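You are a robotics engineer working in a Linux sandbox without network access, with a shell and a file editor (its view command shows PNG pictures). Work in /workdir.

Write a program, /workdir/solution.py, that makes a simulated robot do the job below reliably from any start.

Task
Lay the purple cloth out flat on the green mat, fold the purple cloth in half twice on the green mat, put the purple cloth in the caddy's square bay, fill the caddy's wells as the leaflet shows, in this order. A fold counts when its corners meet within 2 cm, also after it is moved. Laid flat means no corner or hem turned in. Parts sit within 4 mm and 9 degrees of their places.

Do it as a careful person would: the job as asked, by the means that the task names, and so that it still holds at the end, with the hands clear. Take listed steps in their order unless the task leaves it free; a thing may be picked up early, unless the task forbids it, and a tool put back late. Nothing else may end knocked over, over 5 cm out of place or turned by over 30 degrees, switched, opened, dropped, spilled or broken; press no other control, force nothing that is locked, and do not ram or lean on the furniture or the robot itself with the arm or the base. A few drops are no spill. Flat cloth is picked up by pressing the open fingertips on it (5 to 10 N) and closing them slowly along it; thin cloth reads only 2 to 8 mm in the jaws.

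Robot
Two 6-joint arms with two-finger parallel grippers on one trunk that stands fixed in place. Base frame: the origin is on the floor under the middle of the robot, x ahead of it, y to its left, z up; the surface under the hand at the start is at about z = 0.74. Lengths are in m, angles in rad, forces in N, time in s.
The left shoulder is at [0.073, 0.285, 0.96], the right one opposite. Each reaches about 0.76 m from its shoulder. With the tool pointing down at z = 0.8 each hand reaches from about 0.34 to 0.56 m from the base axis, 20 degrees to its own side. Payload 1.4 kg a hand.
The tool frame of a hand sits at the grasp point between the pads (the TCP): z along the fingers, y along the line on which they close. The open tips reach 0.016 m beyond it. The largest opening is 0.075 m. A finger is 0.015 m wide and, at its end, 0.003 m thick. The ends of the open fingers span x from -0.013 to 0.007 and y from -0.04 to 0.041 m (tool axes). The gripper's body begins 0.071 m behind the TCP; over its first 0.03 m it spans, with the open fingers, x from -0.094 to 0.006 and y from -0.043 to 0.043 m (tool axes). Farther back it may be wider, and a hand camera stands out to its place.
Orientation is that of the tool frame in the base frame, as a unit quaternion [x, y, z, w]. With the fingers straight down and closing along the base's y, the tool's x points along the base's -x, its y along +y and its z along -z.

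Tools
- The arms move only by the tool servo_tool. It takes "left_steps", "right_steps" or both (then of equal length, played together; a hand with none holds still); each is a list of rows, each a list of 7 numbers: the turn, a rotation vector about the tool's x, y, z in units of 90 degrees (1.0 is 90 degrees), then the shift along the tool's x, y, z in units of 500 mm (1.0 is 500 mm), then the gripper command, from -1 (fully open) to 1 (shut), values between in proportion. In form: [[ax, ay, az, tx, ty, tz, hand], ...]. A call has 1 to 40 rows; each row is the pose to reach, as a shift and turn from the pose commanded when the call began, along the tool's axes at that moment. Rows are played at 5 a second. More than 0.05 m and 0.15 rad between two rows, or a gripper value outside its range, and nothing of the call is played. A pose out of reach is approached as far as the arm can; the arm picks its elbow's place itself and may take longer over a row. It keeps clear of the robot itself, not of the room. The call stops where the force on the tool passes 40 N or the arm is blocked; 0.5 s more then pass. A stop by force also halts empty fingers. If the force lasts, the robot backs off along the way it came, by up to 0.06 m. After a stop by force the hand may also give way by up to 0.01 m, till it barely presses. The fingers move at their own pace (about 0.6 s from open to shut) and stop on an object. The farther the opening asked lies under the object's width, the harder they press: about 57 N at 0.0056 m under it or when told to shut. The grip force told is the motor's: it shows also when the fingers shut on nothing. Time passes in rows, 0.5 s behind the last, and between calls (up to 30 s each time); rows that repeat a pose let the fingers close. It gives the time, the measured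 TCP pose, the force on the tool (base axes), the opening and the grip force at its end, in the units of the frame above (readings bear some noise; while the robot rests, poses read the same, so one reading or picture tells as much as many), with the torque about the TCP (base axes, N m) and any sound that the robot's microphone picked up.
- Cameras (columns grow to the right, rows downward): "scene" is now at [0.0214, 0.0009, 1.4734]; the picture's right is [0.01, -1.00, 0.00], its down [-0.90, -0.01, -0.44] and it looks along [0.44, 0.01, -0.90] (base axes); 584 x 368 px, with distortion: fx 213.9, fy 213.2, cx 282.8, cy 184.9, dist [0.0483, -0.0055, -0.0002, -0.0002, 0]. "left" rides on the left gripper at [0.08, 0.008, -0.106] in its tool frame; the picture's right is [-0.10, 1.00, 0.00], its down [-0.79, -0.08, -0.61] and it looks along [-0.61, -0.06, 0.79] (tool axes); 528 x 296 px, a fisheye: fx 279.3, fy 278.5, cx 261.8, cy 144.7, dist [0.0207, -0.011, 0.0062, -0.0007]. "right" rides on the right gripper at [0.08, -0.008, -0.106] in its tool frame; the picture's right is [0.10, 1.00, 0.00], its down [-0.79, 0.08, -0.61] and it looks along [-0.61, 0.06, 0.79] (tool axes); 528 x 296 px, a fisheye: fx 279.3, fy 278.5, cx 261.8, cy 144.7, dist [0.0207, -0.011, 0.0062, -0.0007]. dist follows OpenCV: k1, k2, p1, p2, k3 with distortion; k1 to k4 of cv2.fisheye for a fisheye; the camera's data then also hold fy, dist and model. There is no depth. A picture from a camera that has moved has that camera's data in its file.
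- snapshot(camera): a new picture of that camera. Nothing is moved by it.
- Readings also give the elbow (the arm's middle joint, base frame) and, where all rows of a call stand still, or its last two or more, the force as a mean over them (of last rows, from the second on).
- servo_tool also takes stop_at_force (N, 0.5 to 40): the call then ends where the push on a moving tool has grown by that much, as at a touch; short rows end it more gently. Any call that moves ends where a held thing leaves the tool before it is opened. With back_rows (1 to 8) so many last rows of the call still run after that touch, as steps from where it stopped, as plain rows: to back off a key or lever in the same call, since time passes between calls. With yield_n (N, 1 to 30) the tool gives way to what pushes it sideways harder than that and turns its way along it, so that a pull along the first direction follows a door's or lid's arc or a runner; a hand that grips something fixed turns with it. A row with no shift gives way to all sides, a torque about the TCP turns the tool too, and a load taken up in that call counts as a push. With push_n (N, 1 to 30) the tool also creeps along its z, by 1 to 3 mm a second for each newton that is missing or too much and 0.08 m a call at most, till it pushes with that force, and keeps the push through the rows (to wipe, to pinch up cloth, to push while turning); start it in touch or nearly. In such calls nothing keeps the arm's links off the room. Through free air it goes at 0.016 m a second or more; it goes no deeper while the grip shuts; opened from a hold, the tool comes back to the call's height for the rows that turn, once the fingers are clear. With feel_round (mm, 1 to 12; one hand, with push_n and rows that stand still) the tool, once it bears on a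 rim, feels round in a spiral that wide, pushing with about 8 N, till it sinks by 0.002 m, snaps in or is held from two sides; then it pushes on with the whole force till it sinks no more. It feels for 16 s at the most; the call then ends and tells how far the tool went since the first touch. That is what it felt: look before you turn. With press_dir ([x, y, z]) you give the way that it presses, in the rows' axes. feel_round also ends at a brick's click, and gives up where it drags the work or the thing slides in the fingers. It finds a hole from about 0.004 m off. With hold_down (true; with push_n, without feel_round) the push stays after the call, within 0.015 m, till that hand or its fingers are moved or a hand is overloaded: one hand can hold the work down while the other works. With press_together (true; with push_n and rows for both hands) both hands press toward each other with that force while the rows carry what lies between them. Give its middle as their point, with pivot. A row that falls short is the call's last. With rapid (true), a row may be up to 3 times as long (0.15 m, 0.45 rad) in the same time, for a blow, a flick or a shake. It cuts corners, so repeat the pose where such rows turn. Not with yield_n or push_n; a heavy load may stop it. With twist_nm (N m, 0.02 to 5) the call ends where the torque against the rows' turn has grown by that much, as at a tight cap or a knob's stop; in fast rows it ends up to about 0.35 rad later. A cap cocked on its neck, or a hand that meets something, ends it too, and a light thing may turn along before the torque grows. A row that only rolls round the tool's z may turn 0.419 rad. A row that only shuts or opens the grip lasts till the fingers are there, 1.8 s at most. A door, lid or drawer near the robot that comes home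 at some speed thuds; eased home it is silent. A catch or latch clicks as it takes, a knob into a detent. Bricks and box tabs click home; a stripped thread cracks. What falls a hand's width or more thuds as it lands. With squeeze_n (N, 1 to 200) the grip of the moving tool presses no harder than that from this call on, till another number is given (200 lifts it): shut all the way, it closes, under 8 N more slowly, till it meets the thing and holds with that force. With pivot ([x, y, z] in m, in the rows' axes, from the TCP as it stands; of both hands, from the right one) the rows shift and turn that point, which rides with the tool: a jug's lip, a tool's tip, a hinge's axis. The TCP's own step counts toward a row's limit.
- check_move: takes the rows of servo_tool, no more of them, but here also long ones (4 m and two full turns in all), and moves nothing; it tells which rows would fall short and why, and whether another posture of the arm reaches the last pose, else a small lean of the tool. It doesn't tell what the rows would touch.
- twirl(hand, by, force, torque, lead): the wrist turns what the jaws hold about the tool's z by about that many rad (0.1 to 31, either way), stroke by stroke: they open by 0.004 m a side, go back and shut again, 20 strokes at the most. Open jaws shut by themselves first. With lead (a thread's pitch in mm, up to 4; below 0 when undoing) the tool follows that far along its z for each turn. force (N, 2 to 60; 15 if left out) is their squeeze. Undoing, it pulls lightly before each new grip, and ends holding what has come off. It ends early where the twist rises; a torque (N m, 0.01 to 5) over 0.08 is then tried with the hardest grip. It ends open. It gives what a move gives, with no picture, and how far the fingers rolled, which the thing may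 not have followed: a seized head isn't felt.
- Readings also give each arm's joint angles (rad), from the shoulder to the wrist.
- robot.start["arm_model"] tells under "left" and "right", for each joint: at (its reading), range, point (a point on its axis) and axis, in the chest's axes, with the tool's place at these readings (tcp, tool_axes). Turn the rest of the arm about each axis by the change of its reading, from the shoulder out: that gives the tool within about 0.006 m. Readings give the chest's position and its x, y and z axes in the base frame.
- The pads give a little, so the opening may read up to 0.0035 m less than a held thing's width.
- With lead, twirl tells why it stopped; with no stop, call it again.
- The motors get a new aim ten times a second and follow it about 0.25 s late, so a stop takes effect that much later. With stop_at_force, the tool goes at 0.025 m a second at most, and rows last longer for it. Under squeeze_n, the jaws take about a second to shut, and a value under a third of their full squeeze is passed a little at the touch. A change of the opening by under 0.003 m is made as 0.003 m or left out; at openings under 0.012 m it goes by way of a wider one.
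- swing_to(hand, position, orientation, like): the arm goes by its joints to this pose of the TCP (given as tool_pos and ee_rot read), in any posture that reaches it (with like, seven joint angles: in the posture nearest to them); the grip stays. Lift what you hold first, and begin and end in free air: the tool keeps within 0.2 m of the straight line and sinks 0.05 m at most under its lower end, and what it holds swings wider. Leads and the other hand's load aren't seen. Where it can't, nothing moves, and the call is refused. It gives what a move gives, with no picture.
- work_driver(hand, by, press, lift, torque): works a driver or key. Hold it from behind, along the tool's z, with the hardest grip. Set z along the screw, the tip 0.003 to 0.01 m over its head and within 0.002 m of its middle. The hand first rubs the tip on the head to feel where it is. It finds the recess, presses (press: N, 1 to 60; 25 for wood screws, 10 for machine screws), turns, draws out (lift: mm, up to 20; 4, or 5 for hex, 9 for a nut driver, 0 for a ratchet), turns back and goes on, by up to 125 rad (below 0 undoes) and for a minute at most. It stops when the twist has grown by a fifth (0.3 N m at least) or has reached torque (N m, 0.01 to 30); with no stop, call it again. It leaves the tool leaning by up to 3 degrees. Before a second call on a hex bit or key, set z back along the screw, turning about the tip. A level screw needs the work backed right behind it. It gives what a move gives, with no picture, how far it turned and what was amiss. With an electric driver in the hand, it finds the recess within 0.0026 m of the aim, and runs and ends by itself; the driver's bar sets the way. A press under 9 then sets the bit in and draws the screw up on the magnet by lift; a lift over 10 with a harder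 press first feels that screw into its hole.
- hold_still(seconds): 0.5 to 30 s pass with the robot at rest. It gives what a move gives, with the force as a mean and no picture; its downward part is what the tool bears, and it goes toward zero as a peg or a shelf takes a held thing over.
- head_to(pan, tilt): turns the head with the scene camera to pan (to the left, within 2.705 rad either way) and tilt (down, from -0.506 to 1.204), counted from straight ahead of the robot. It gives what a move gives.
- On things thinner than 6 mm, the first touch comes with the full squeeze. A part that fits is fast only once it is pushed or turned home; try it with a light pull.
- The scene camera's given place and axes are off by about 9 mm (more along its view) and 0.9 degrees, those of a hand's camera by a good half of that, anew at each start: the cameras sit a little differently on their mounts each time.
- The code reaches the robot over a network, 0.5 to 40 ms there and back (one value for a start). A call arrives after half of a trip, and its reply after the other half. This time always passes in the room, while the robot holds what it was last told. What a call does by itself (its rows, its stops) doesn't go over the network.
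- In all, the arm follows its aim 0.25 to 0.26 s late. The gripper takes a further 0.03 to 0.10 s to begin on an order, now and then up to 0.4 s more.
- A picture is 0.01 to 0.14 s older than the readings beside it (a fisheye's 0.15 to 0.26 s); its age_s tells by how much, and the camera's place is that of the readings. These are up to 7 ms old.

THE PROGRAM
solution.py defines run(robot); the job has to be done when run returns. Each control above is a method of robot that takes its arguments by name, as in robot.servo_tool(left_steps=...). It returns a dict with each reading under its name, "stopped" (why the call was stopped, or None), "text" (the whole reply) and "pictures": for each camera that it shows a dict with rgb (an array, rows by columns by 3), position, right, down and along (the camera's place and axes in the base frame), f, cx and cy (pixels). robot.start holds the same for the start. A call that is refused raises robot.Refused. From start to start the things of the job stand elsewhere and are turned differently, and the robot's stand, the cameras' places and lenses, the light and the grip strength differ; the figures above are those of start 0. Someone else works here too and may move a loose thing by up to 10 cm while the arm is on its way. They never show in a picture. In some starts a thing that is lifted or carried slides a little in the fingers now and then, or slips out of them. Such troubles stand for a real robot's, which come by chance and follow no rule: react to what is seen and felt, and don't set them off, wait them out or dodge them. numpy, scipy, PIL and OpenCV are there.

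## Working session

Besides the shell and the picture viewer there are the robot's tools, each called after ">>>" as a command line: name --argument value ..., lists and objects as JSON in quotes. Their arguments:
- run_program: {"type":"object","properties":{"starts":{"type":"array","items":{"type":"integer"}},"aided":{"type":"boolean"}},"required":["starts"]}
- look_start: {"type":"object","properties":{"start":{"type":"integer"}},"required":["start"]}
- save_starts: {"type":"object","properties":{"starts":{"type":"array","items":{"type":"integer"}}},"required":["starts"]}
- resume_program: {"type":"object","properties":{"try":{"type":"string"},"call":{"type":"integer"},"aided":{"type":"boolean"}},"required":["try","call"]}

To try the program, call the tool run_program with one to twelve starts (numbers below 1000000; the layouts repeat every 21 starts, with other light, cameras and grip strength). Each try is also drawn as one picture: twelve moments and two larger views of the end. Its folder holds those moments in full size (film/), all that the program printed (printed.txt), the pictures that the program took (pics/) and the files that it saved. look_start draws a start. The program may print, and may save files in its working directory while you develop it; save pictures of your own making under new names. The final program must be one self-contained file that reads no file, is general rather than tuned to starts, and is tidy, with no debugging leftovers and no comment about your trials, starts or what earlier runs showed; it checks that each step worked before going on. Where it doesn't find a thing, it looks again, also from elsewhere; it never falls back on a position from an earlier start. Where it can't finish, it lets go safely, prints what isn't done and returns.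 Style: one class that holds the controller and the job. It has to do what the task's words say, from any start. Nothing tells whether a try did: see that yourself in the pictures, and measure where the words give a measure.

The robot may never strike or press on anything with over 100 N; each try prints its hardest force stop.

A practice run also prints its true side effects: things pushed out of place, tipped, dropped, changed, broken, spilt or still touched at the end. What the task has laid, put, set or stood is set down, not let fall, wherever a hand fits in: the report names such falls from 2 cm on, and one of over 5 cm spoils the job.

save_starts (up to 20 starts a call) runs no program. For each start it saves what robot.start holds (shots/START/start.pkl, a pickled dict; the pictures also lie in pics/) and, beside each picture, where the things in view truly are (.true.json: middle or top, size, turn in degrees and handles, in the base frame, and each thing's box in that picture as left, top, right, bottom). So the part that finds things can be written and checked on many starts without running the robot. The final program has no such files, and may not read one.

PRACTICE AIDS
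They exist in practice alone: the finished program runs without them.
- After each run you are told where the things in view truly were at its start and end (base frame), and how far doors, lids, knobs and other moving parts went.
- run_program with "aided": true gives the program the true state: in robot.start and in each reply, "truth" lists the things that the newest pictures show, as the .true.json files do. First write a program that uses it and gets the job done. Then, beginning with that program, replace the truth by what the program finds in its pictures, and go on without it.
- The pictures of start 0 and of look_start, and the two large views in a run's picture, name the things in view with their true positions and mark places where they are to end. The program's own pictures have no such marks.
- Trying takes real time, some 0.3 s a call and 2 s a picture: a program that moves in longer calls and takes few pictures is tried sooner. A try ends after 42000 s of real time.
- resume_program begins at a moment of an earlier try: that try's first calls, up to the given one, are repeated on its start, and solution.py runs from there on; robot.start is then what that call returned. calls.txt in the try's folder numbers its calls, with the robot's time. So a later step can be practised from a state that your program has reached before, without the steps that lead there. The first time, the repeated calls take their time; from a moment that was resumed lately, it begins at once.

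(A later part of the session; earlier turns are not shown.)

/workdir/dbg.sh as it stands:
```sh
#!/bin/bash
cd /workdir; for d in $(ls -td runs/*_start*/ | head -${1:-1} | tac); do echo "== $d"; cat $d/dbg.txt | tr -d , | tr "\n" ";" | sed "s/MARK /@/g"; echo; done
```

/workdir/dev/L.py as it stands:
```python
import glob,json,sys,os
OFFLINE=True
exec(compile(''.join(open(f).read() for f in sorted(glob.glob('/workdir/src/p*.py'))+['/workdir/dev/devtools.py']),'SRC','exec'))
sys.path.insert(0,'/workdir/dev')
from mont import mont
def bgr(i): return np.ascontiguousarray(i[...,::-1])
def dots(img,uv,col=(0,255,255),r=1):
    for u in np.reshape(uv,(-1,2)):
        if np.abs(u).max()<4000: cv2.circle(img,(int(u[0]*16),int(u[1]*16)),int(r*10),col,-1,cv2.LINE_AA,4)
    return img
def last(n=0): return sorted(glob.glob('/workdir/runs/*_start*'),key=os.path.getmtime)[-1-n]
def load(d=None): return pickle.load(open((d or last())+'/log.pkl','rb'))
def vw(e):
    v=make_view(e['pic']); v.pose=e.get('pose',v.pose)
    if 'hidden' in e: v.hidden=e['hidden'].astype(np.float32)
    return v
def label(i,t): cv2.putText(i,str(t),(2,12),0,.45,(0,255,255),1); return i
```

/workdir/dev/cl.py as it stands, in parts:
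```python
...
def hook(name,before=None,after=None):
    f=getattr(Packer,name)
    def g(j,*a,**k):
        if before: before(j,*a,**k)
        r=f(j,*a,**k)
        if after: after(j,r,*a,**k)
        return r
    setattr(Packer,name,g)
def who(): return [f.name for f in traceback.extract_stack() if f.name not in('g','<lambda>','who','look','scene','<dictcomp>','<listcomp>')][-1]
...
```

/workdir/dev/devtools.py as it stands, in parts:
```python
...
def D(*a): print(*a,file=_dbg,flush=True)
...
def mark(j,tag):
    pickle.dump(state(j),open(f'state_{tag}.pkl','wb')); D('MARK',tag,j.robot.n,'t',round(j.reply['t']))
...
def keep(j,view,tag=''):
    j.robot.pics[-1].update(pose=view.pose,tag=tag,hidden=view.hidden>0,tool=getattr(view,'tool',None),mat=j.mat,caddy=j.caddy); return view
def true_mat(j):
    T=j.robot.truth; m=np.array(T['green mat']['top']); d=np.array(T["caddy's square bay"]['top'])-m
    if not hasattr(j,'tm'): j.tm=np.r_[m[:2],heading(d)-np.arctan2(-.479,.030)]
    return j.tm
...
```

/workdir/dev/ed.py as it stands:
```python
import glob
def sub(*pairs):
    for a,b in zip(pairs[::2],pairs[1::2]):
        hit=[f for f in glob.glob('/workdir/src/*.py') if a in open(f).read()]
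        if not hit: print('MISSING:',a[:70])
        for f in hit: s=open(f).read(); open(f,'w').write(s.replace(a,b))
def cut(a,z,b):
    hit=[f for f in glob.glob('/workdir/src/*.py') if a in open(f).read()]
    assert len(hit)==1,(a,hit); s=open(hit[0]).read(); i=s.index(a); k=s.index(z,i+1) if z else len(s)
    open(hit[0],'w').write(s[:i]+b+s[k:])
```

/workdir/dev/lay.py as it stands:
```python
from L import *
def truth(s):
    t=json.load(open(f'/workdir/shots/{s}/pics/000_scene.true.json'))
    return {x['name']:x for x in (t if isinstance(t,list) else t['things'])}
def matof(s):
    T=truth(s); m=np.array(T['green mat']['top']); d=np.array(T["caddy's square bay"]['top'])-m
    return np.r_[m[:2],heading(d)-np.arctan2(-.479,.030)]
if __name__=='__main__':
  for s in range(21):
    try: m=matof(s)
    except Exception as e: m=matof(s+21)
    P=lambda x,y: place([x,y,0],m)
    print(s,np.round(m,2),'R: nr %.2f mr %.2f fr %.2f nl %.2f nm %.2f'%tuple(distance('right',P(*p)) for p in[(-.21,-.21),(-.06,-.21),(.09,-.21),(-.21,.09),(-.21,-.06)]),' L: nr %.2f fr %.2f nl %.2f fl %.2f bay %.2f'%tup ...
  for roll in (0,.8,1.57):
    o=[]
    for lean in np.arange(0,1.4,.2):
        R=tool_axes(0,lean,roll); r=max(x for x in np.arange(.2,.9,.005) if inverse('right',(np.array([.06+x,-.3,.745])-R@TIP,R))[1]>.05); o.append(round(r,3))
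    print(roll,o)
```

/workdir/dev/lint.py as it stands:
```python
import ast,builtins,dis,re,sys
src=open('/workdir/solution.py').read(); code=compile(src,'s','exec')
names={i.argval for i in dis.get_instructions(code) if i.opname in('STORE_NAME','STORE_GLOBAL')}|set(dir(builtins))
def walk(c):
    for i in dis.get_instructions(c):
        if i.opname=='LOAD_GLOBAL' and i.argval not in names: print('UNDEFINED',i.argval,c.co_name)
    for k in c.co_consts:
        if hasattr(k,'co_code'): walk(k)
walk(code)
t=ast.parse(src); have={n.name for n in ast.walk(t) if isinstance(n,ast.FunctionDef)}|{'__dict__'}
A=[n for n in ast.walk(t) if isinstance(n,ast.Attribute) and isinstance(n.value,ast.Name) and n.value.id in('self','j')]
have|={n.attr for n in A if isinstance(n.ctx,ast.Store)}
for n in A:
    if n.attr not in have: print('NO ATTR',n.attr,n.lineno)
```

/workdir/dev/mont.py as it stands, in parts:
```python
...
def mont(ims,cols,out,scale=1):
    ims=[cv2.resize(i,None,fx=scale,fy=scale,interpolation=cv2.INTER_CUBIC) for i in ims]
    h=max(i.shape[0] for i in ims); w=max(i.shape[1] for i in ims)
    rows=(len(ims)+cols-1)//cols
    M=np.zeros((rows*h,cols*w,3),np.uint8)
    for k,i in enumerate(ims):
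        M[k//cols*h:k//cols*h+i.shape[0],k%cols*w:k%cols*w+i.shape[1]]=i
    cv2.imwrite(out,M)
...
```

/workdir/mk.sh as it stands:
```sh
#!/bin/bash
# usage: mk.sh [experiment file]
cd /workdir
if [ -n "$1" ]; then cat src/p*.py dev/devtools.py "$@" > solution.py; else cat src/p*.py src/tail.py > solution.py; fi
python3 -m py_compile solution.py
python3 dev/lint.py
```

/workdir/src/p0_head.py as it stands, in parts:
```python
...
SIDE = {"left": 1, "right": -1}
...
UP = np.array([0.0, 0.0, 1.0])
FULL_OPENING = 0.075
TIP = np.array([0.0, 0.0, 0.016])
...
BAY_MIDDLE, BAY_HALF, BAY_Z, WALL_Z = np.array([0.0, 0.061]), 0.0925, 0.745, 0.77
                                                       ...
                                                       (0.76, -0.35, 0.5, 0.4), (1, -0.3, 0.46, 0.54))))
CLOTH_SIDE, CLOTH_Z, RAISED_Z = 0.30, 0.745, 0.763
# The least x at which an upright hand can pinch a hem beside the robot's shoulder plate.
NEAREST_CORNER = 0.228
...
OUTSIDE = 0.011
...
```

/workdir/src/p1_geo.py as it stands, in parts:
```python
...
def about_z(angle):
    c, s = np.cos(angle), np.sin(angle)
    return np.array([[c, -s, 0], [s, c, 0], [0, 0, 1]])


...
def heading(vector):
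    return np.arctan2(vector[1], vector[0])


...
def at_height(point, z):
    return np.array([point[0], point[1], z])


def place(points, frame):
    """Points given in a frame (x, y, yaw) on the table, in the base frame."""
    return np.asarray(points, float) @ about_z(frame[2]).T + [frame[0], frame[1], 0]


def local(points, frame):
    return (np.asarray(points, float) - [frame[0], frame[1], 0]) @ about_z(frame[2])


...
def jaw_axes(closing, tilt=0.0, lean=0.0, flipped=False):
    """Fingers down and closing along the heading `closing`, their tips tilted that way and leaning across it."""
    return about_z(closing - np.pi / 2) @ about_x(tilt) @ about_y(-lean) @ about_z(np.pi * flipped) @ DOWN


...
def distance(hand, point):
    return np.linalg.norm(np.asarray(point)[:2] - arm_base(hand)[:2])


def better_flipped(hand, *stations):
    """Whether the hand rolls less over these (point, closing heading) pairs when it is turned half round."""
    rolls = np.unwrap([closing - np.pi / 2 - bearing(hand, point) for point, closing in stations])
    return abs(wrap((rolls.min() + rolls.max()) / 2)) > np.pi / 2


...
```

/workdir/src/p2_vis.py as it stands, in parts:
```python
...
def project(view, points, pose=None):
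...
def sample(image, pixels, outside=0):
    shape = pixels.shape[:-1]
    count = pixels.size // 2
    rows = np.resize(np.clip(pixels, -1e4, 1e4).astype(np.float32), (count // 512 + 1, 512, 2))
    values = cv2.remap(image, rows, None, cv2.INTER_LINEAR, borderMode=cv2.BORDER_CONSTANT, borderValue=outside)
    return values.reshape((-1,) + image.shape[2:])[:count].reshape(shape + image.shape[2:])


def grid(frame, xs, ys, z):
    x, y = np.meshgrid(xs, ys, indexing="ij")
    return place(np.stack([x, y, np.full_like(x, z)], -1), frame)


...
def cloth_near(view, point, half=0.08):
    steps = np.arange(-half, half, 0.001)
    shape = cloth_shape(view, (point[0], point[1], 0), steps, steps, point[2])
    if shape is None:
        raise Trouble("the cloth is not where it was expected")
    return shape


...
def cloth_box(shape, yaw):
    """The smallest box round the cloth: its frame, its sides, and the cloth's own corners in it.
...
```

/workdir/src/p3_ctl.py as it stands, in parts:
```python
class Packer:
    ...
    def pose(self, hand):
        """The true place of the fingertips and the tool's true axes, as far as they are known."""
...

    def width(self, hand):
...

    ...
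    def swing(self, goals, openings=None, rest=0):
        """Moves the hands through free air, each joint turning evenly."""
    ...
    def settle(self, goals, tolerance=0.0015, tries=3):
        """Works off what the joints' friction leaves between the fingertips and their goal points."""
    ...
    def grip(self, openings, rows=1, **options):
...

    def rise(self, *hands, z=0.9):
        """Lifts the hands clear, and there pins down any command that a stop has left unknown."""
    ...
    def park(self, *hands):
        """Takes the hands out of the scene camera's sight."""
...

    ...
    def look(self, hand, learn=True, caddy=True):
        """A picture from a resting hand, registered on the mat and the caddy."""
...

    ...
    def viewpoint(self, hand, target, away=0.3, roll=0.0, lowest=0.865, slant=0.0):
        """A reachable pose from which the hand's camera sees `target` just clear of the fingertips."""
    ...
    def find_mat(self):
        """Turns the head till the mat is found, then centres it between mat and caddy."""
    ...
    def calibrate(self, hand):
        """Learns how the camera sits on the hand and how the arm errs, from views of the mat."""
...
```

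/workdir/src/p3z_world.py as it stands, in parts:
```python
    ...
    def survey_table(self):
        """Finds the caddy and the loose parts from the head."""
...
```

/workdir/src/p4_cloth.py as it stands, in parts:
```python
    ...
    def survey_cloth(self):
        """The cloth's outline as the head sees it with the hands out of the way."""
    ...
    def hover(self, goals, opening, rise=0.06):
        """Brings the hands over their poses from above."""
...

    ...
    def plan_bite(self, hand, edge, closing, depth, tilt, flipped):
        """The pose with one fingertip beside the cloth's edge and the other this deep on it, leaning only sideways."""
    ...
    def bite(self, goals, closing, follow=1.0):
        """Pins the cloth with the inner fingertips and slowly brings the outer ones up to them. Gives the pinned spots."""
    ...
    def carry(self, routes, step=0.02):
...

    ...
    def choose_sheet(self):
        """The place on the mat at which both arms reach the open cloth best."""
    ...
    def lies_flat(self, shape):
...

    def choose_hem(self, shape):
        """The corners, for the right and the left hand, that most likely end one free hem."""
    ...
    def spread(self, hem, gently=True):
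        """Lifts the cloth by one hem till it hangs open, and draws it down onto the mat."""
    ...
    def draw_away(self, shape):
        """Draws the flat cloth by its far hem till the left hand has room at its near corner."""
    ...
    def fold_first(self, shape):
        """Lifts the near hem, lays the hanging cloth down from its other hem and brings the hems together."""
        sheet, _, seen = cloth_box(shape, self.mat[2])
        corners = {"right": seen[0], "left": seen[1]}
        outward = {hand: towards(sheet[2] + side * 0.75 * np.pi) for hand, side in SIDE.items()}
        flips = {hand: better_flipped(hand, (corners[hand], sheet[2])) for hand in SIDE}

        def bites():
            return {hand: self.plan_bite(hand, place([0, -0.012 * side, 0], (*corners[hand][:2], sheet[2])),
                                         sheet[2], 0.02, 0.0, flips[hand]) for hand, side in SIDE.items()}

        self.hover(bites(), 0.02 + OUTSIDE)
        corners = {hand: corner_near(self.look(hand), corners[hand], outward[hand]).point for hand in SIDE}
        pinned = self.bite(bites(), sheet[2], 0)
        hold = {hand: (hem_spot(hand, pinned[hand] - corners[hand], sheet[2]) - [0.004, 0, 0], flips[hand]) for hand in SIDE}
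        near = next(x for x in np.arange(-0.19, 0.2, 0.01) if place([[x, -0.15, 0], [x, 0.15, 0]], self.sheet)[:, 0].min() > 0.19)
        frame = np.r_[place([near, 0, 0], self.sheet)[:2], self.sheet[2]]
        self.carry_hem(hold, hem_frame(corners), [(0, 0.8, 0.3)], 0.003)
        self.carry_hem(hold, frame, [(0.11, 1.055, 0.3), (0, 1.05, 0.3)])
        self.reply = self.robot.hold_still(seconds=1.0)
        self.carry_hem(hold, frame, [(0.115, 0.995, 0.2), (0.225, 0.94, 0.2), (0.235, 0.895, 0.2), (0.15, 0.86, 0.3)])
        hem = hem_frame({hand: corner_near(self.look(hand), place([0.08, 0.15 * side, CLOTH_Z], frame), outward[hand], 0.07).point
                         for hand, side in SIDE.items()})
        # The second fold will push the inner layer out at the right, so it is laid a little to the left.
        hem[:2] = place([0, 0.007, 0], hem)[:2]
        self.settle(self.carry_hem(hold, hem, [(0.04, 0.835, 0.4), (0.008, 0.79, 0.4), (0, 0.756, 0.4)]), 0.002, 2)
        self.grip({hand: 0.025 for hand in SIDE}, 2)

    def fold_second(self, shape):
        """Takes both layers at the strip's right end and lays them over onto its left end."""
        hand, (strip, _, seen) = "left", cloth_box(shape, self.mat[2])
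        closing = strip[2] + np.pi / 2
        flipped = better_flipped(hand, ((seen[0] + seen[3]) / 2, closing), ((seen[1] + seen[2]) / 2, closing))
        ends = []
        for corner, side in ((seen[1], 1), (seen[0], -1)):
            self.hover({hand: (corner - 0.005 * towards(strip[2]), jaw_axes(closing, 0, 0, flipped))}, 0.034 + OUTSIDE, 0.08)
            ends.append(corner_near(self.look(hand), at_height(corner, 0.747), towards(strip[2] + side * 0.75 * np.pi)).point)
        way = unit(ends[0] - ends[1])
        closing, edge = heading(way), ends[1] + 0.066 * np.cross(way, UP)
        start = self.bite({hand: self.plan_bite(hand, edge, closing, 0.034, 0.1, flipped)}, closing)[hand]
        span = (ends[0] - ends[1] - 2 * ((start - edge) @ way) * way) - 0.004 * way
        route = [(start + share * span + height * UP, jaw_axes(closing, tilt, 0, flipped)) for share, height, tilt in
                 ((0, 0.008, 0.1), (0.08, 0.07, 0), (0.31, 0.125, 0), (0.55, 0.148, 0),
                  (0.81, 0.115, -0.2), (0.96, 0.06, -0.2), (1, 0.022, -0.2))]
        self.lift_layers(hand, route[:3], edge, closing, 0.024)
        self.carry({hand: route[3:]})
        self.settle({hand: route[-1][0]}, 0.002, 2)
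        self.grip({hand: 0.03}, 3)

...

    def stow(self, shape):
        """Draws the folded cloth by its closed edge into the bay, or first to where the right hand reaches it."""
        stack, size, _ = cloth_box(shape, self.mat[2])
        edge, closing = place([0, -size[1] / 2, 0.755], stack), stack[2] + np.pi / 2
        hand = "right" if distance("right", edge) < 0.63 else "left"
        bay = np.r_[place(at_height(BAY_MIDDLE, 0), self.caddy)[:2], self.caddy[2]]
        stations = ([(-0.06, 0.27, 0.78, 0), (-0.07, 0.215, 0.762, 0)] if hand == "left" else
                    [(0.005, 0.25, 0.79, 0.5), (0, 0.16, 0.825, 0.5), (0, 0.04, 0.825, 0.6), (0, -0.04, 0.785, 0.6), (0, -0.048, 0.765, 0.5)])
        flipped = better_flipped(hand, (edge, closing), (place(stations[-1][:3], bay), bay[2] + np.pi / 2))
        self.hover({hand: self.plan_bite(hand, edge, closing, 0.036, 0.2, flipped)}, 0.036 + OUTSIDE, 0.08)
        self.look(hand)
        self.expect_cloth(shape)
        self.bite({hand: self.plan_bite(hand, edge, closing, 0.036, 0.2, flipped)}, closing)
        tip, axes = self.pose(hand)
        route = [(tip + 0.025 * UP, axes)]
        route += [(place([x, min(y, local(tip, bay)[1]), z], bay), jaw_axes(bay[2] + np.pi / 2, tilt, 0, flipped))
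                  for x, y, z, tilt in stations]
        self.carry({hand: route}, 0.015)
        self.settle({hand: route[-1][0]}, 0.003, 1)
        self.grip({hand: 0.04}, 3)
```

>>> run_program --starts '[20,9,7,5,3,12]' --aided true

```text
start 20: the program ran to its end; ended at 264 s after 174 calls; force stops 0; side effects: none; picture: runs/050_start20/film.png
truly, at the start (base frame, m): purple cloth middle [0.516, -0.191, 0.749], its own corners [[0.617, -0.229, 0.762], [0.333, -0.183, 0.766], [0.389, -0.181, 0.748], [0.674, -0.124, 0.743]], 43% lying open; green mat top [0.511, 0.104, 0.741], turned -79.0 degrees; caddy's square bay top [0.631, -0.36, 0.745], turned -79.0 degrees; wax tin middle [0.493, -0.434, 0.76], turned -71.0 degrees; chrome paste tin middle [0.487, -0.528, 0.76], turned -114.0 degrees; alloy polish bottle middle [0.471, -0.35, 0.782], turned 72.0 degrees; touch-up paint bottle middle [0.429, -0.458, 0.77], turned 133.0 degrees; visor spray bottle middle [0.402, -0.535, 0.785], turned 51.0 degrees; saddle soap bottle middle [0.359, -0.311, 0.78], turned 93.0 degrees; spoke brush middle [0.479, -0.604, 0.777], turned 114.0 degrees
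truly, at the end (base frame, m): purple cloth middle [0.63, -0.349, 0.758], its own corners [[0.568, -0.259, 0.791], [0.562, -0.284, 0.759], [0.561, -0.286, 0.748], [0.573, -0.274, 0.783]], 28% lying open; wax tin middle [0.493, -0.434, 0.76], turned -71.0 degrees; chrome paste tin middle [0.487, -0.528, 0.76], turned -114.0 degrees; alloy polish bottle middle [0.471, -0.35, 0.782], turned 72.0 degrees; touch-up paint bottle middle [0.429, -0.458, 0.77], turned 133.0 degrees; visor spray bottle middle [0.402, -0.535, 0.785], turned 51.0 degrees; saddle soap bottle middle [0.359, -0.311, 0.78], turned 93.0 degrees; spoke brush middle [0.479, -0.604, 0.777], turned 114.0 degrees; orange t-shirt middle [0.295, 0.457, 0.778], its own corners (two of the hem, then the upper outer ends) [[0.223, 0.443, 0.741], [0.291, 0.47, 0.741], [0.366, 0.374, 0.741], [0.231, 0.529, 0.741]], the middle of its top edge [0.375, 0.462, 0.747], 19% lying open

start 9: the program ran to its end; ended at 323 s after 204 calls; force stops 0; side effects: none; picture: runs/050_start9/film.png
truly, at the start (base frame, m): purple cloth middle [0.444, 0.077, 0.749], its own corners [[0.552, 0.077, 0.762], [0.27, 0.02, 0.766], [0.322, 0.042, 0.748], [0.568, 0.195, 0.743]], 43% lying open; green mat top [0.335, 0.351, 0.741], turned -58.0 degrees; caddy's square bay top [0.612, -0.041, 0.745], turned -58.0 degrees; wax tin middle [0.456, -0.142, 0.76], turned 160.0 degrees; chrome paste tin middle [0.543, -0.28, 0.76], turned -63.0 degrees; alloy polish bottle middle [0.486, -0.214, 0.782], turned 154.0 degrees; touch-up paint bottle middle [0.546, -0.206, 0.77], turned -146.0 degrees; visor spray bottle middle [0.487, -0.337, 0.785], turned -43.0 degrees; saddle soap bottle middle [0.374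, -0.101, 0.78], turned -163.0 degrees; spoke brush middle [0.415, -0.217, 0.777], turned 168.0 degrees
truly, at the end (base frame, m): green mat top [0.335, 0.351, 0.741], turned -58.0 degrees; visor spray bottle middle [0.487, -0.337, 0.785], turned -43.0 degrees; orange t-shirt middle [0.009, 0.606, 0.778], its own corners (two of the hem, then the upper outer ends) [[-0.053, 0.567, 0.741], [0.0, 0.616, 0.741], [0.105, 0.553, 0.741], [-0.077, 0.651, 0.741]], the middle of its top edge [0.082, 0.638, 0.747], 19% lying open; folded yellow t-shirt middle [0.201, 0.736, 0.771], turned -57.0 degrees; folded blue t-shirt middle [0.215, 0.735, 0.75], turned -60.0 degrees

start 7: the program ran to its end; ended at 295 s after 181 calls; force stops 0; side effects: none; picture: runs/050_start7/film.png
truly, at the start (base frame, m): purple cloth middle [0.459, 0.081, 0.749], its own corners [[0.562, 0.047, 0.762], [0.276, 0.081, 0.766], [0.332, 0.086, 0.748], [0.614, 0.154, 0.743]], 43% lying open; green mat top [0.442, 0.375, 0.741], turned -77.0 degrees; caddy's square bay top [0.582, -0.084, 0.745], turned -77.0 degrees; wax tin middle [0.43, -0.119, 0.76], turned -78.0 degrees; chrome paste tin middle [0.496, -0.331, 0.76], turned -81.0 degrees; alloy polish bottle middle [0.392, -0.057, 0.782], turned 8.0 degrees; touch-up paint bottle middle [0.318, -0.111, 0.77], turned 51.0 degrees; visor spray bottle middle [0.422, -0.281, 0.785], turned -30.0 degrees; saddle soap bottle middle [0.37, -0.153, 0.78], turned 107.0 degrees; spoke brush middle [0.39, -0.361, 0.777], turned -106.0 degrees; caddy middle [0.596, -0.143, 0.755], turned -77.0 degrees
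truly, at the end (base frame, m): green mat top [0.442, 0.375, 0.741], turned -77.0 degrees; chrome paste tin middle [0.496, -0.331, 0.76], turned -81.0 degrees; visor spray bottle middle [0.422, -0.281, 0.785], turned -30.0 degrees; spoke brush middle [0.39, -0.361, 0.777], turned -106.0 degrees; orange t-shirt middle [0.213, 0.72, 0.778], its own corners (two of the hem, then the upper outer ends) [[0.142, 0.703, 0.741], [0.208, 0.732, 0.741], [0.287, 0.64, 0.741], [0.145, 0.789, 0.741]], the middle of its top edge [0.292, 0.728, 0.747], 19% lying open

start 5: the program ran to its end; ended at 289 s after 183 calls; force stops 0; side effects: none; picture: runs/050_start5/film.png
truly, at the start (base frame, m): purple cloth middle [0.496, 0.03, 0.749], its own corners [[0.598, -0.005, 0.762], [0.313, 0.033, 0.766], [0.369, 0.037, 0.748], [0.652, 0.101, 0.743]], 43% lying open; green mat top [0.483, 0.324, 0.741], turned -77.0 degrees; caddy's square bay top [0.617, -0.136, 0.745], turned -77.0 degrees; wax tin middle [0.435, -0.325, 0.76], turned 78.0 degrees; chrome paste tin middle [0.519, -0.397, 0.76], turned 119.0 degrees; alloy polish bottle middle [0.332, -0.085, 0.782], turned -128.0 degrees; touch-up paint bottle middle [0.457, -0.171, 0.77], turned 120.0 degrees; visor spray bottle middle [0.402, -0.161, 0.785], turned -155.0 degrees; saddle soap bottle middle [0.453, -0.089, 0.78], turned -150.0 degrees; spoke brush middle [0.43, -0.229, 0.777], turned -91.0 degrees
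truly, at the end (base frame, m): green mat top [0.483, 0.324, 0.741], turned -77.0 degrees; wax tin middle [0.435, -0.325, 0.76], turned 78.0 degrees; chrome paste tin middle [0.519, -0.397, 0.76], turned 119.0 degrees; orange t-shirt middle [0.258, 0.672, 0.778], its own corners (two of the hem, then the upper outer ends) [[0.186, 0.655, 0.741], [0.252, 0.684, 0.741], [0.331, 0.591, 0.741], [0.191, 0.742, 0.741]], the middle of its top edge [0.337, 0.679, 0.747], 19% lying open

start 3: the program ran to its end; ended at 299 s after 191 calls; force stops 0; side effects: none; picture: runs/050_start3/film.png
truly, at the start (base frame, m): purple cloth middle [0.547, 0.027, 0.749], its own corners [[0.631, -0.041, 0.762], [0.375, 0.091, 0.766], [0.43, 0.075, 0.748], [0.718, 0.041, 0.743]], 43% lying open; green mat top [0.633, 0.309, 0.741], turned -97.0 degrees; caddy's square bay top [0.605, -0.17, 0.745], turned -97.0 degrees; wax tin middle [0.457, -0.186, 0.76], turned -97.0 degrees; chrome paste tin middle [0.376, -0.358, 0.76], turned -109.0 degrees; alloy polish bottle middle [0.419, -0.284, 0.782], turned -168.0 degrees; touch-up paint bottle middle [0.451, -0.083, 0.77], turned -45.0 degrees; visor spray bottle middle [0.367, -0.117, 0.785], turned 2.0 degrees; saddle soap bottle middle [0.354, -0.186, 0.78], turned 33.0 degrees; spoke brush middle [0.329, -0.271, 0.777], turned 82.0 degrees; caddy middle [0.598, -0.231, 0.755], turned -97.0 degrees
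truly, at the end (base frame, m): chrome paste tin middle [0.376, -0.358, 0.76], turned -109.0 degrees; alloy polish bottle middle [0.419, -0.284, 0.782], turned -168.0 degrees; spoke brush middle [0.329, -0.271, 0.777], turned 82.0 degrees

start 12: the program ran to its end; ended at 259 s after 169 calls; force stops 0; side effects: none; picture: runs/050_start12/film.png
truly, at the start (base frame, m): purple cloth middle [0.425, -0.22, 0.749], its own corners [[0.515, -0.279, 0.762], [0.247, -0.174, 0.766], [0.303, -0.184, 0.748], [0.593, -0.188, 0.743]], 43% lying open; green mat top [0.481, 0.069, 0.741], turned -91.0 degrees; caddy's square bay top [0.502, -0.41, 0.745], turned -91.0 degrees; wax tin middle [0.354, -0.432, 0.76], turned -89.0 degrees; chrome paste tin middle [0.328, -0.62, 0.76], turned 100.0 degrees; alloy polish bottle middle [0.352, -0.337, 0.782], turned -26.0 degrees; touch-up paint bottle middle [0.353, -0.501, 0.77], turned -58.0 degrees; visor spray bottle middle [0.258, -0.597, 0.785], turned 107.0 degrees; saddle soap bottle middle [0.259, -0.447, 0.78], turned 88.0 degrees; spoke brush middle [0.245, -0.385, 0.777], turned -16.0 degrees; caddy middle [0.501, -0.471, 0.755], turned -91.0 degrees
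truly, at the end (base frame, m): purple cloth middle [0.509, -0.403, 0.758], its own corners [[0.469, -0.307, 0.782], [0.448, -0.323, 0.76], [0.446, -0.323, 0.754], [0.469, -0.321, 0.778]], 27% lying open; caddy's square bay top [0.502, -0.41, 0.745], turned -91.0 degrees; wax tin middle [0.354, -0.432, 0.76], turned -89.0 degrees; chrome paste tin middle [0.328, -0.62, 0.76], turned 100.0 degrees; alloy polish bottle middle [0.352, -0.337, 0.782], turned -26.0 degrees; touch-up paint bottle middle [0.353, -0.501, 0.77], turned -58.0 degrees; visor spray bottle middle [0.258, -0.597, 0.785], turned 107.0 degrees; saddle soap bottle middle [0.259, -0.447, 0.78], turned 88.0 degrees; spoke brush middle [0.245, -0.385, 0.777], turned -16.0 degrees; orange t-shirt middle [0.345, 0.459, 0.778], its own corners (two of the hem, then the upper outer ends) [[0.272, 0.461, 0.741], [0.343, 0.473, 0.741], [0.397, 0.364, 0.741], [0.297, 0.544, 0.741]], the middle of its top edge [0.424, 0.448, 0.747], 19% lying open
```

```bash
cd /workdir; ./dbg.sh 6 | cut -c1-1300
```

```text
== runs/050_start20/
@cal 40 t 63;cB 3 22;cA 1 2;w3.4 [-165 154 752];w2.3 [-173 -125 754];laid 1 [[-182 -131 744] [-204 160 752] [91 193 744] [117 -106 744]] open 0.99 top 0.754;@laid 81 t 132;cB 1 -2;cA 1 1;pin [[-185 149 743] [-163 -116 744]];cC 2 0;cD 2 2;w2.3 [-168 142 756];w2.8 [-121 -132 755];fold1 [[-124 -145 751] [-184 145 755] [-182 142 744] [-133 -153 746]] open 0.5 top 0.774;@fold1 113 t 184;cC 3 2;cD 3 1;pin [[-73 -106 748]];w4.4 [-111 116 770];fold2 [[-190 178 746] [-184 143 750] [-182 142 744] [-177 159 758]] open 0.3 top 0.773;@fold2 143 t 221;pin [[-94 49 751]];w8.3 [30 -522 765];stow [[-13 -367 791] [-23 -391 759] [-25 -392 748] [-11 -383 783]] open 0.28 top 0.791;stow [[-13 -367 791] [-23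 -391 759] [-25 -392 748] [-11 -383 783]] open 0.28 top 0.791;@end 170 t 261;
== runs/050_start12/
@cal 40 t 61;cB 3 15;cA 0 2;w4.1 [-136 157 751];w2.3 [-138 -112 757];laid 1 [[-154 -126 744] [-172 155 748] [126 182 744] [146 -117 744]] open 0.99 top 0.753;@laid 79 t 125;cB 0 -2;cA 0 2;pin [[-154 143 743] [-135 -111 743]];cC -4 -5;cD 1 0;w2.3 [-138 161 755];w2.3 [-130 -115 759];fold1 [[-169 -124 749] [-151 165 757] [-147 165 749] [-149 -134 745]] open 0.53 top 0.761;@fold1 113 t 181;cC -2 -1;cA 2 0;pin [[-99 -95 745]];w8.5 [-87 122 768];fold2 [[-135 199 745] [-151 166 756] [-148 165 747] [-129 179 759]] open 0.29 top 0.779;@fold2 141 t 215;pin [[-75 57 750]];w7.4 [28 -525 766];stow [[-5 -376 782] [-26 -393 760] [-28 -393 754] [-5 -390 778]] open 0.27 top 0.783;stow [[-5 -376 782] [-26 -393 760] [-28 -393 754] [-5 -390 778]] open 0.27 top 0.783;@end 165 t 256;
== runs/050_start7/
@cal 40 t 62;cB 5 12;cA -1 1;w3.5 [-170 88 751];w2.0 [-176 -188 753];laid 1 [[-188 -194 748] [-205 91 747] [92 103 744] [113 -192 744]] open 0.98 top 0.753;@laid 75 t 134;cB 0 -1;cA 1 1;pin [[-186 77 743] [-166 -178 745]];cC 0 2;cD -1 2;w2.9 [-165 70 754];w3.5 [-131 -199 755];fold1 [[-149 -214 751] [-176 78 758] [-177 76 750] [-144 -223 746]] open 0.52 top 0.762;@fold1 108 t 188;cC 2 -1;cD -1 2;pin [[-85 -180 746]];w7.8 [-109 43 767];fold2 [[-179 82 760] [-173 75 753] [-177 76 747] [-170 61 763]] open 0.28 top 0.797;@fold2 134 t 225;pin [[-91 -36 751]];w7.5 [-46 -262 763];stow [[-119 -126 760] [-115 -132 753] [-119 -129 747] [-113 -146 763]] open 0.28 top 0.794;pin [[-40 -248 751]];w8.7 [28 -525 766];stow [[-46 -394 766] [-52 -403 759] [-60 -395 758] [-46 -419 768]] open 0.28 top 0.793;@end 177 t 292;
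== runs/050_start5/
@cal 40 t 61;cB 4 10;!53  r:meet the other arm; short by 0.016 m and 0;cA -1 1;w3.4 [-150 88 752];w2.4 [-154 -190 752];laid 0 [[-171 -194 761] [-182 91 747] [114 95 744] [123 -203 744]] open 0.99 top 0.761;@laid 80 t 131;cB 1 0;cA -1 7;pin [[-165 79 743] [-152 -176 743]];cC -1 2;cD 1 0;w2.2 [-161 86 755];w1.9 [-147 -180 758];fold1 [[-192 -193 749] [-171 97 757] [-167 95 749] [-167 -203 745]] open 0.53 top 0.762;@fold1 110 t 188;cC 1 0;cA 2 0;pin [[-121 -165 745]];w6.1 [-106 53 767];fold2 [[-135 138 744] [-170 97 758] [-167 95 749] [-147 106 762]] open 0.3 top 0.783;@fold2 138 t 225;pin [[-99 -17 750]];w7.4 [-45 -260 763];stow [[-103 -102 744] [-134 -147 758] [-131 -147 749] [-112 -139 761]] open 0.28 top 0.781;pin [[-41 -249 751]];w7.0 [27 -522 769];stow [[-26 -356 780] [-59 -395 764] [-60 -393 758] [-44 -397 772]] open 0.29 top 0.781;@end 179 t 286;
== runs/050_start3/
@cal 40 t 61;cB 3 9;cA 1 2;w2.9 [-168 88 752];w2.2 [-177 -188 752];laid 1 [[-191 -195 754] [-201 88 747] [94 101 744] [106 -200 744]] open 0.97 top 0.754;@laid 77 t 130;cB 2 1;cA -1 8;!94 4 (left hand): the held thing left the tool;pin [[-179 78 744] [-173 -177 746]];cC 1 1;cD 1 1;w2.2 [-174 84 756];w2.2 [-157 -186 758];fold1 [[-172 -204 760] [-180 90 755] [-190 91 744] [-174 -211 746]] open 0.54 top 0.76;@fold1 116 t 198;cC 1 0;cD 0 1;pin [[-110 -172 746]];w4.0 [-121 57 767];fold2 [[-176 116 745] [-179 83 753] [-190 91 744] [-189 88 757]] open 0.3 top 0.791;@fold2 143 t 231;pin [[-104 -13 749]];w7.9 [-40 -260 762];stow [[-91 -113 744] [-100 -144 752] [-110 -134 744] [-112 -138 755]] open 0.29 top 0.791;pin [[-36 -251 753]];w7.6 [29 -526 765];stow [[-60 -391 771] [-55 -428 771] [-62 -419 779] [-68 -428 785]] open 0.28 top 0.794;@end 187 t 297;
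== runs/050_start9/
@cal 40 t 62;cB 4 13;cA 2 1;w3.7 [-59 136 753];w2.5 [-125 -134 754];laid 1 [[-147 -137 745] [-95 147 745] [199 97 744] [148 -200 744]] open 0.99 top 0.749;@laid 78 t 141;pin [[164 34 744]];w3.5 [224 11 757];drawn [[-129 -117 745] [-22 150 746] [234 75 743] [151 -193 744]] open 0.9 top 0.769;cB -1 0;cA 1 1;pin [[-7 132 745] [-104 -109 745]];cC -3 -1;cD -1 2;w2.3 [-13 131 755];w2.0 [-53 -135 759];fold1 [[-91 -145 745] [-20 141 755] [-21 139 744] [-76 -155 745]] open 0.53 top 0.761;@fold1 128 t 224;cC -2 0;cA 0 1;pin [[-19 -126 746]];w7.8 [33 85 768];fold2 [[-10 168 747] [-20 138 752] [-21 139 745] [-7 144 764]] open 0.29 top 0.78;@fold2 157 t 257;pin [[32 19 751]];w7.8 [-44 -263 761];stow [[-104 -116 744] [-111 -146 752] [-113 -143 745] [-101 -139 764]] open 0.28 top 0.779;pin [[-40 -260 751]];w7.4 [30 -522 772];stow [[5 -364 788] [-12 -390 768] [-20 -389 765] [-7 -385 781]] open 0.27 top 0.788;@end 200 t 320;
```

```bash
cd /workdir/dev; cat > t14.py <<'EOF'
from lay import *
ims=[]
for d in sorted(glob.glob('/workdir/runs/'+sys.argv[1]+'_*')):
    L=load(d); H=[e for e in L if e.get('tag')=='Xheld']
    def crop(e,half=.14):
        c=[t for t in e['truth'] if t['name']=='purple cloth'][0]['centre']; v=vw(e); a=np.linspace(half,-half,296)
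        return bgr(sample(v.rgb,project(v,grid((*c[:2],e['mat'][2]),a,a,.755))))
    row=[np.ascontiguousarray(bgr(H[4]['pic']['rgb'])[::-1,::-1]),crop([e for e in L if e.get('tag')=='Xf2'][0]),np.ascontiguousarray(bgr(H[-1]['pic']['rgb'])[::-1,::-1]),crop([e for e in L if e.get('tag')=='Xst'][-1])]
    ims.append(label(np.hstack(row),d[-7:]))
mont(ims,1,'/workdir/view/a.png',.85)
EOF
python3 t14.py 050
```

```text
(no output)
```

View /workdir/view/a.png

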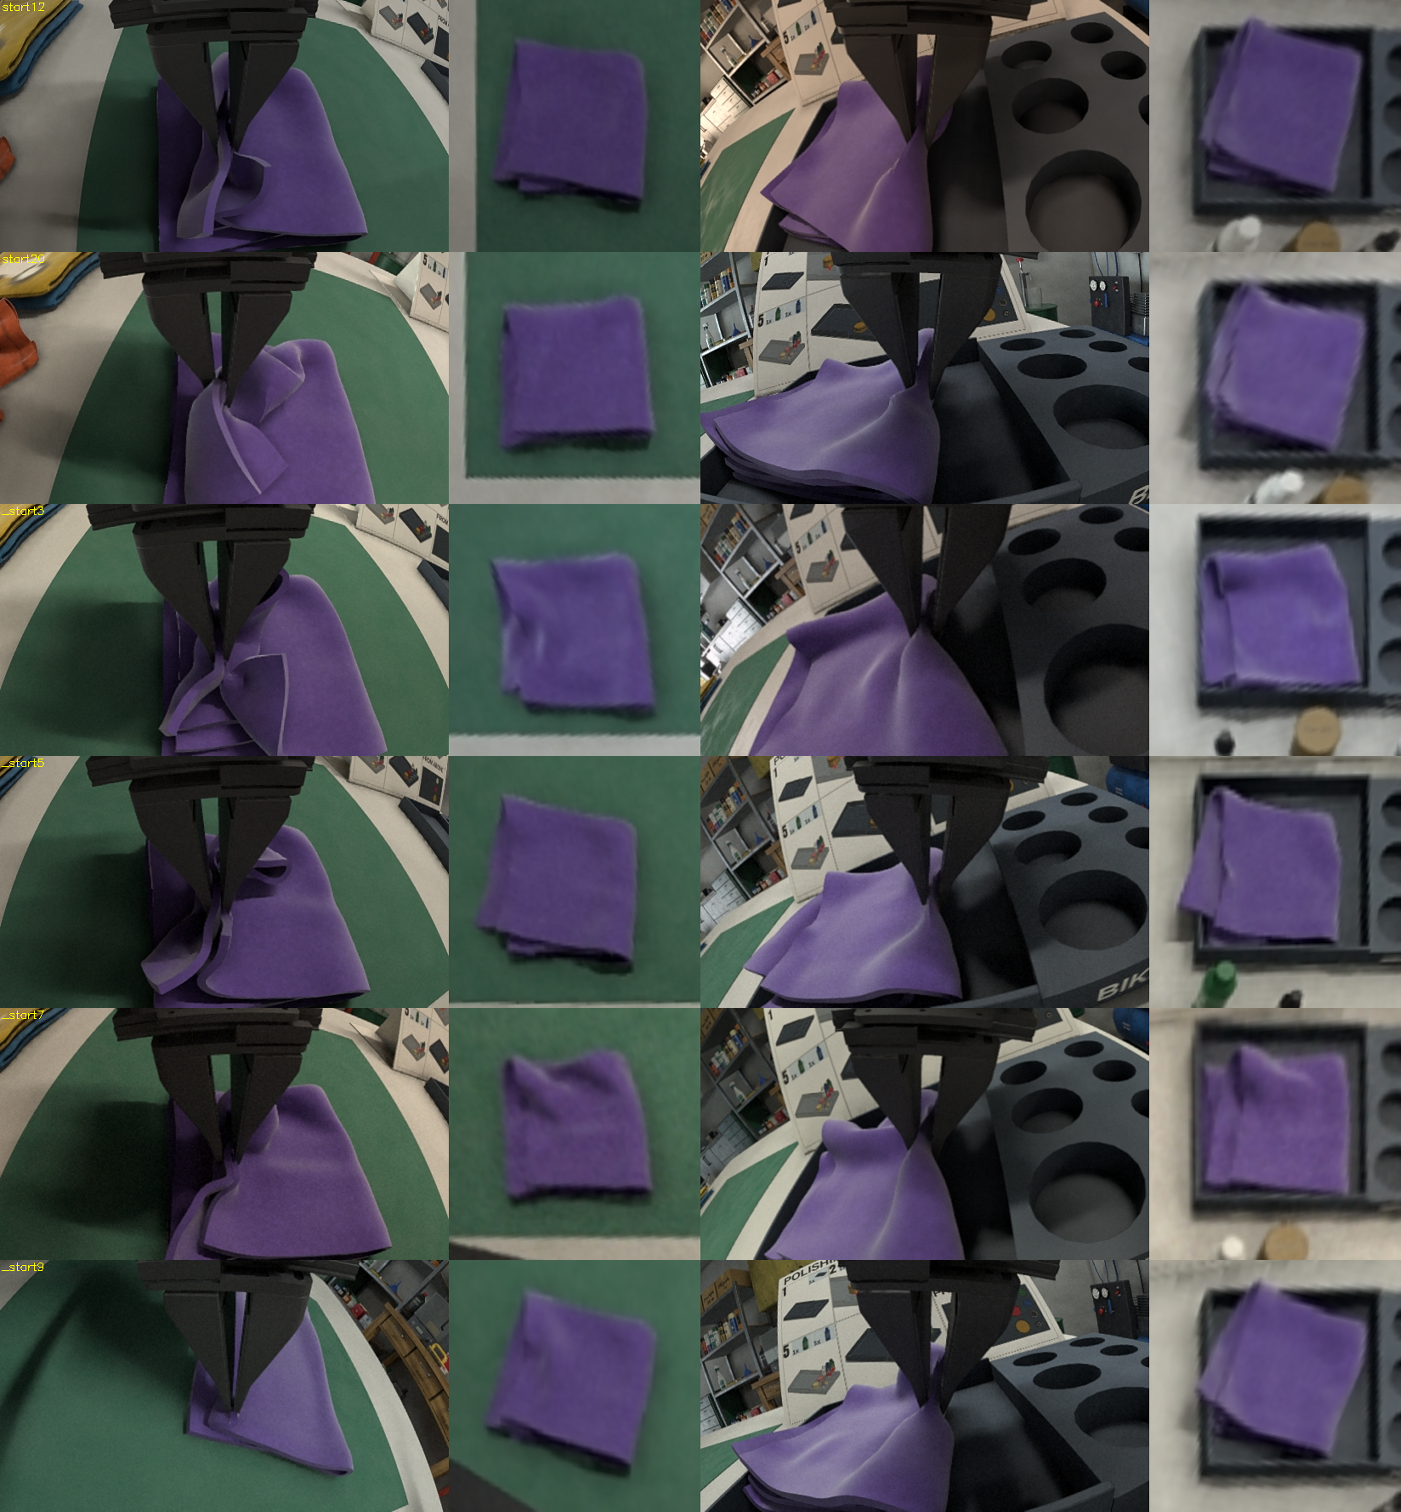

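```bash
cd /workdir/dev; cat > t15.py <<'EOF'
from lay import *
ims=[]
for d in sorted(glob.glob('/workdir/runs/050_*'))+sorted(glob.glob('/workdir/runs/043_*')):
    L=load(d); s=int(d.split('start')[1]); tm=matof(s); o=[]
    F=[e for e in L if 'fold_first r' in e.get('tag','')]
    if len(F)<2: continue
    for e in [F[1]]+[e for e in L if e.get('tag')=='Xheld' and e['cam']=='right' and e['n']>F[1]['n']][:1]:
        c=[t for t in e['truth'] if t['name']=='purple cloth'][0]; P=place(local(c['own_corners'],tm),e['mat']); p,R=e['tool']
        o+=[((P[0]-p-R@TIP)@R*1e3).round(),e['reply']['right_gripper_width']]
    print(d[-11:],*o,'x',(F[0]['tool'][1][:,0]@about_z(tm[2])).round(2))
    if '050' in d: ims.append(label(np.ascontiguousarray(bgr(e['pic']['rgb'])[::-1,::-1][80:260,150:390]),s))
mont(ims,3,'/workdir/view/a.png',2)
EOF
python3 t15.py
```

```text
050_start12 [11. -1.  4.] 0.0023 [10.  0.  2.] 0.0023 x [ 0.07 -1.   -0.  ]
050_start20 [9. 1. 2.] 0.0028 [9. 1. 2.] 0.0028 x [ 0.09 -1.   -0.01]
/050_start3 [19.  0. -5.] 0.0022 [19.  0. -5.] 0.0022 x [ 0.06 -0.88 -0.48]
/050_start5 [ 11.   1. -14.] 0.0019 [ 11.   1. -13.] 0.0019 x [ 0.01 -0.99 -0.11]
/050_start7 [13.  0.  0.] 0.0035 [12.  0.  1.] 0.0035 x [ 0.01 -0.99 -0.17]
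/050_start9 [ 6. -1. -2.] 0.002 [ 5.  0. -3.] 0.002 x [-0.26 -0.9  -0.34]
/043_start0 [16.  0. -0.] 0.0023 [-14.  -2.  -6.] 0.0076 x [ 0.05 -1.    0.  ]
043_start11 [10. -0.  5.] 0.0024 [ 29. -13. -34.] 0.007 x [ 0.04 -1.   -0.  ]
043_start13 [10.  1.  4.] 0.0023 [ -2.  -2. -12.] 0.0078 x [ 0.02 -1.   -0.  ]
/043_start3 [11.  0. -3.] 0.0025 [ -1.  -1. -13.] 0.0068 x [ 0.06 -0.94 -0.32]
/043_start8 [ 3.  0. -3.] 0.0024 [-12.   1.  -5.] 0.0071 x [ 0.07 -0.92 -0.38]
```

View /workdir/view/a.png

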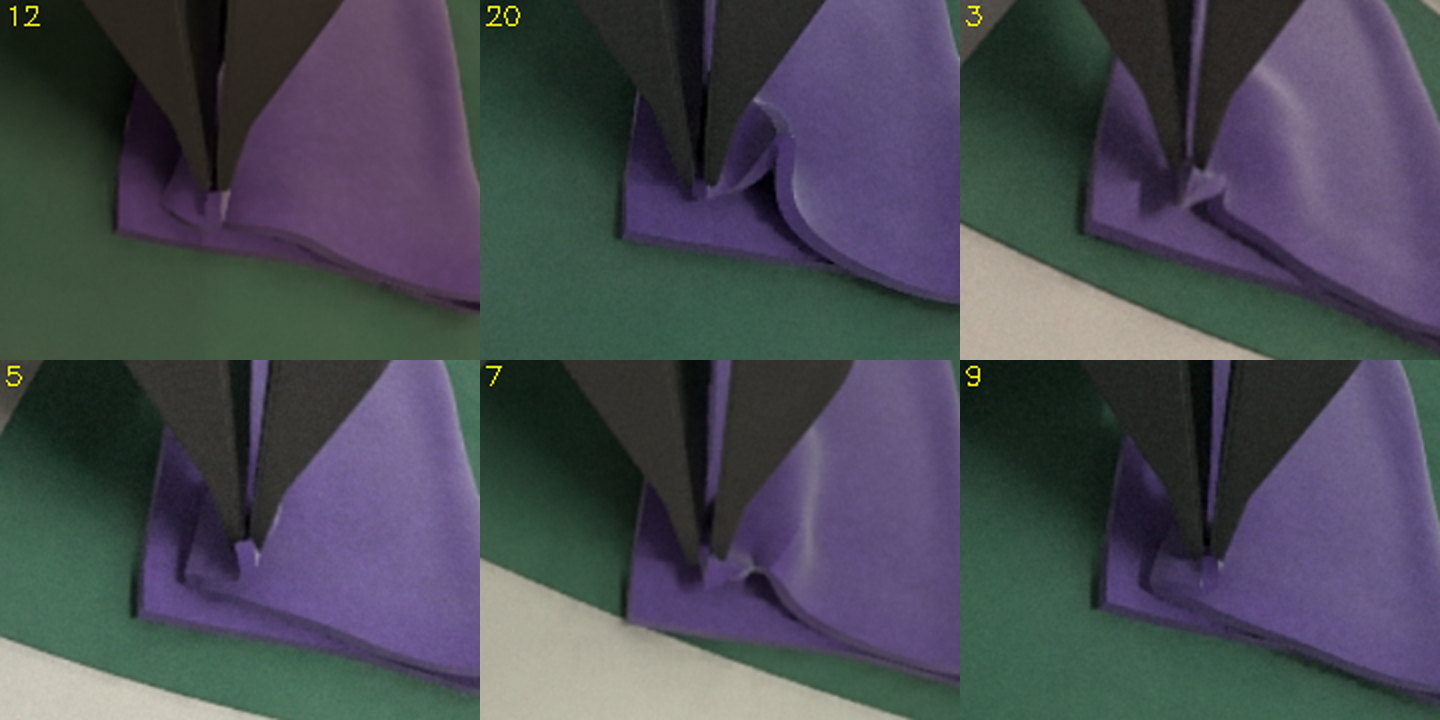

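```bash
cd /workdir/dev; python3 - <<'EOF'
from ed import *
sub("(0.235, 0.895, 0.2), (0.15, 0.86, 0.3)]","(0.235, 0.895, 0.2), (0.17, 0.86, 0.3)]",
"place([0, 0.007, 0], hem)","place([0, 0.016, 0], hem)",
"[(0.04, 0.835, 0.4), (0.008, 0.79, 0.4), (0, 0.756, 0.4)]","[(0.068, 0.818, 0.4), (0.025, 0.778, 0.4), (0, 0.758, 0.4)]",
"- 0.004 * way","- 0.008 * way")
cut("    def stow(",None,'''    def stow(self, shape):
        """Draws the folded cloth by its closed edge into the bay, or first to where the right hand reaches it."""
        stack, size, _ = cloth_box(shape, self.mat[2])
        edge, closing = place([-0.005, -size[1] / 2, STACK_Z], stack), stack[2] + np.pi / 2
        hand = "right" if distance("right", edge) < 0.63 else "left"
        bay = np.r_[place(at_height(BAY_MIDDLE, 0), self.caddy)[:2], self.caddy[2]]
        stations = ([(-0.06, 0.27, 0.775, 0), (-0.07, 0.215, 0.762, 0)] if hand == "left" else
                    [(0.005, 0.25, 0.775, 0.5), (0, 0.16, HIGH, 0.5), (0, 0.04, HIGH, 0.6), (0, -0.05, 0.782, 0.6), (0, -0.076, 0.772, 0.5)])
        flipped = better_flipped(hand, (edge, closing), (place(stations[-1][:3], bay), bay[2] + np.pi / 2))
        self.rise(hand)
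        self.swing({hand: self.viewpoint(hand, edge, 0.28)}, {hand: FULL_OPENING})
        stack, size, seen = cloth_box(cloth_near(self.look(hand), at_height(stack, STACK_Z), 0.15), stack[2])
        edge, closing = (seen[0] + seen[3]) / 2, heading(seen[3] - seen[0]) + np.pi / 2
        goal = {hand: self.plan_bite(hand, edge, closing, 0.034, 0.2, flipped)}
        self.hover(goal, 0.034 + OUTSIDE)
        self.bite(goal, closing)
        tip, axes = self.pose(hand)
        route = [(tip + 0.025 * UP, axes)]
        route += [(place([x, min(y, local(tip, bay)[1]), z], bay), jaw_axes(bay[2] + np.pi / 2, tilt, 0, flipped))
                  for x, y, z, tilt in stations]
        self.carry({hand: route}, 0.015)
        self.settle({hand: route[-1][0]}, 0.003, 1)
        self.grip({hand: 0.028}, 3)
''')
sub("CLOTH_SIDE, CLOTH_Z, RAISED_Z = 0.30, 0.745, 0.763","CLOTH_SIDE, CLOTH_Z, STACK_Z, RAISED_Z = 0.30, 0.745, 0.755, 0.763\nHIGH = 0.805")
EOF
cat > e25.py <<'EOF'
hook('grip',before=lambda j,o,*a,**k: [(keep(j,j.look(h,False),'Xheld '+who()),D('w%.1f'%(1e3*j.width(h)))) for h in o if o[h]>0 and who() not in('spread','draw_away')])
def gaps(j,tag):
    c=j.robot.truth['purple cloth']; P=np.round(local(c['own_corners'],true_mat(j))*1e3).astype(int)[:,:2]
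    if tag=='f1': D(tag,'A-D',*(P[0]-P[3]),'B-C',*(P[1]-P[2]),'top',c['top_z'])
    else: D(tag,'C',*P[2],'A',*(P[0]-P[2]),'B',*(P[1]-P[2]),'D',*(P[3]-P[2]),'MAX',round(cdist(P,P).max()),'top',c['top_z'])
def experiment(j):
    j.park(); j.find_mat()
    for h in SIDE: j.calibrate(h); j.park(h)
    j.survey_table(); j.sheet=j.choose_sheet()
    s=j.survey_cloth(); j.spread(j.choose_hem(s))
    s=j.survey_cloth(); keep(j,s.view,'Xlaid'); D('flat',int(j.lies_flat(s)),j.robot.truth['purple cloth']['lies_open']); mark(j,'laid')
    if cloth_box(s,j.mat[2])[2][1][0]<NEAREST_CORNER: j.draw_away(s); s=j.survey_cloth()
    j.fold_first(s); s=j.survey_cloth(); keep(j,s.view,'Xf1'); gaps(j,'f1'); mark(j,'fold1')
    j.fold_second(s); s=j.survey_cloth(); keep(j,s.view,'Xf2'); gaps(j,'f2'); mark(j,'fold2')
    while local(s.middle,j.mat)[1]>-.38:
        j.stow(s); s=j.survey_cloth(); keep(j,s.view,'Xst'); gaps(j,'stow')
EOF
python3 - <<'EOF'
s=open('t14.py').read()
s=s[:s.index("    row=")]+'''    def get(t,k=-1):
        E=[e for e in L if e.get('tag','').startswith(t)]
        if not E: return np.zeros((296,296,3),np.uint8)
        return crop(E[k],.19 if t=='Xf1' else .14) if E[k]['cam']=='scene' else np.ascontiguousarray(bgr(E[k]['pic']['rgb'])[::-1,::-1][:,64:464])
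    ims.append(label(np.hstack([get(t) for t in sys.argv[3:]]),d[-7:]))
mont(ims,1+(len(sys.argv)<7),'/workdir/view/a.png',float(sys.argv[2]))
'''
open('t14.py','w').write(s)
EOF
cd ..; ./mk.sh dev/cl.py dev/e25.py
```

```text
(no output)
```

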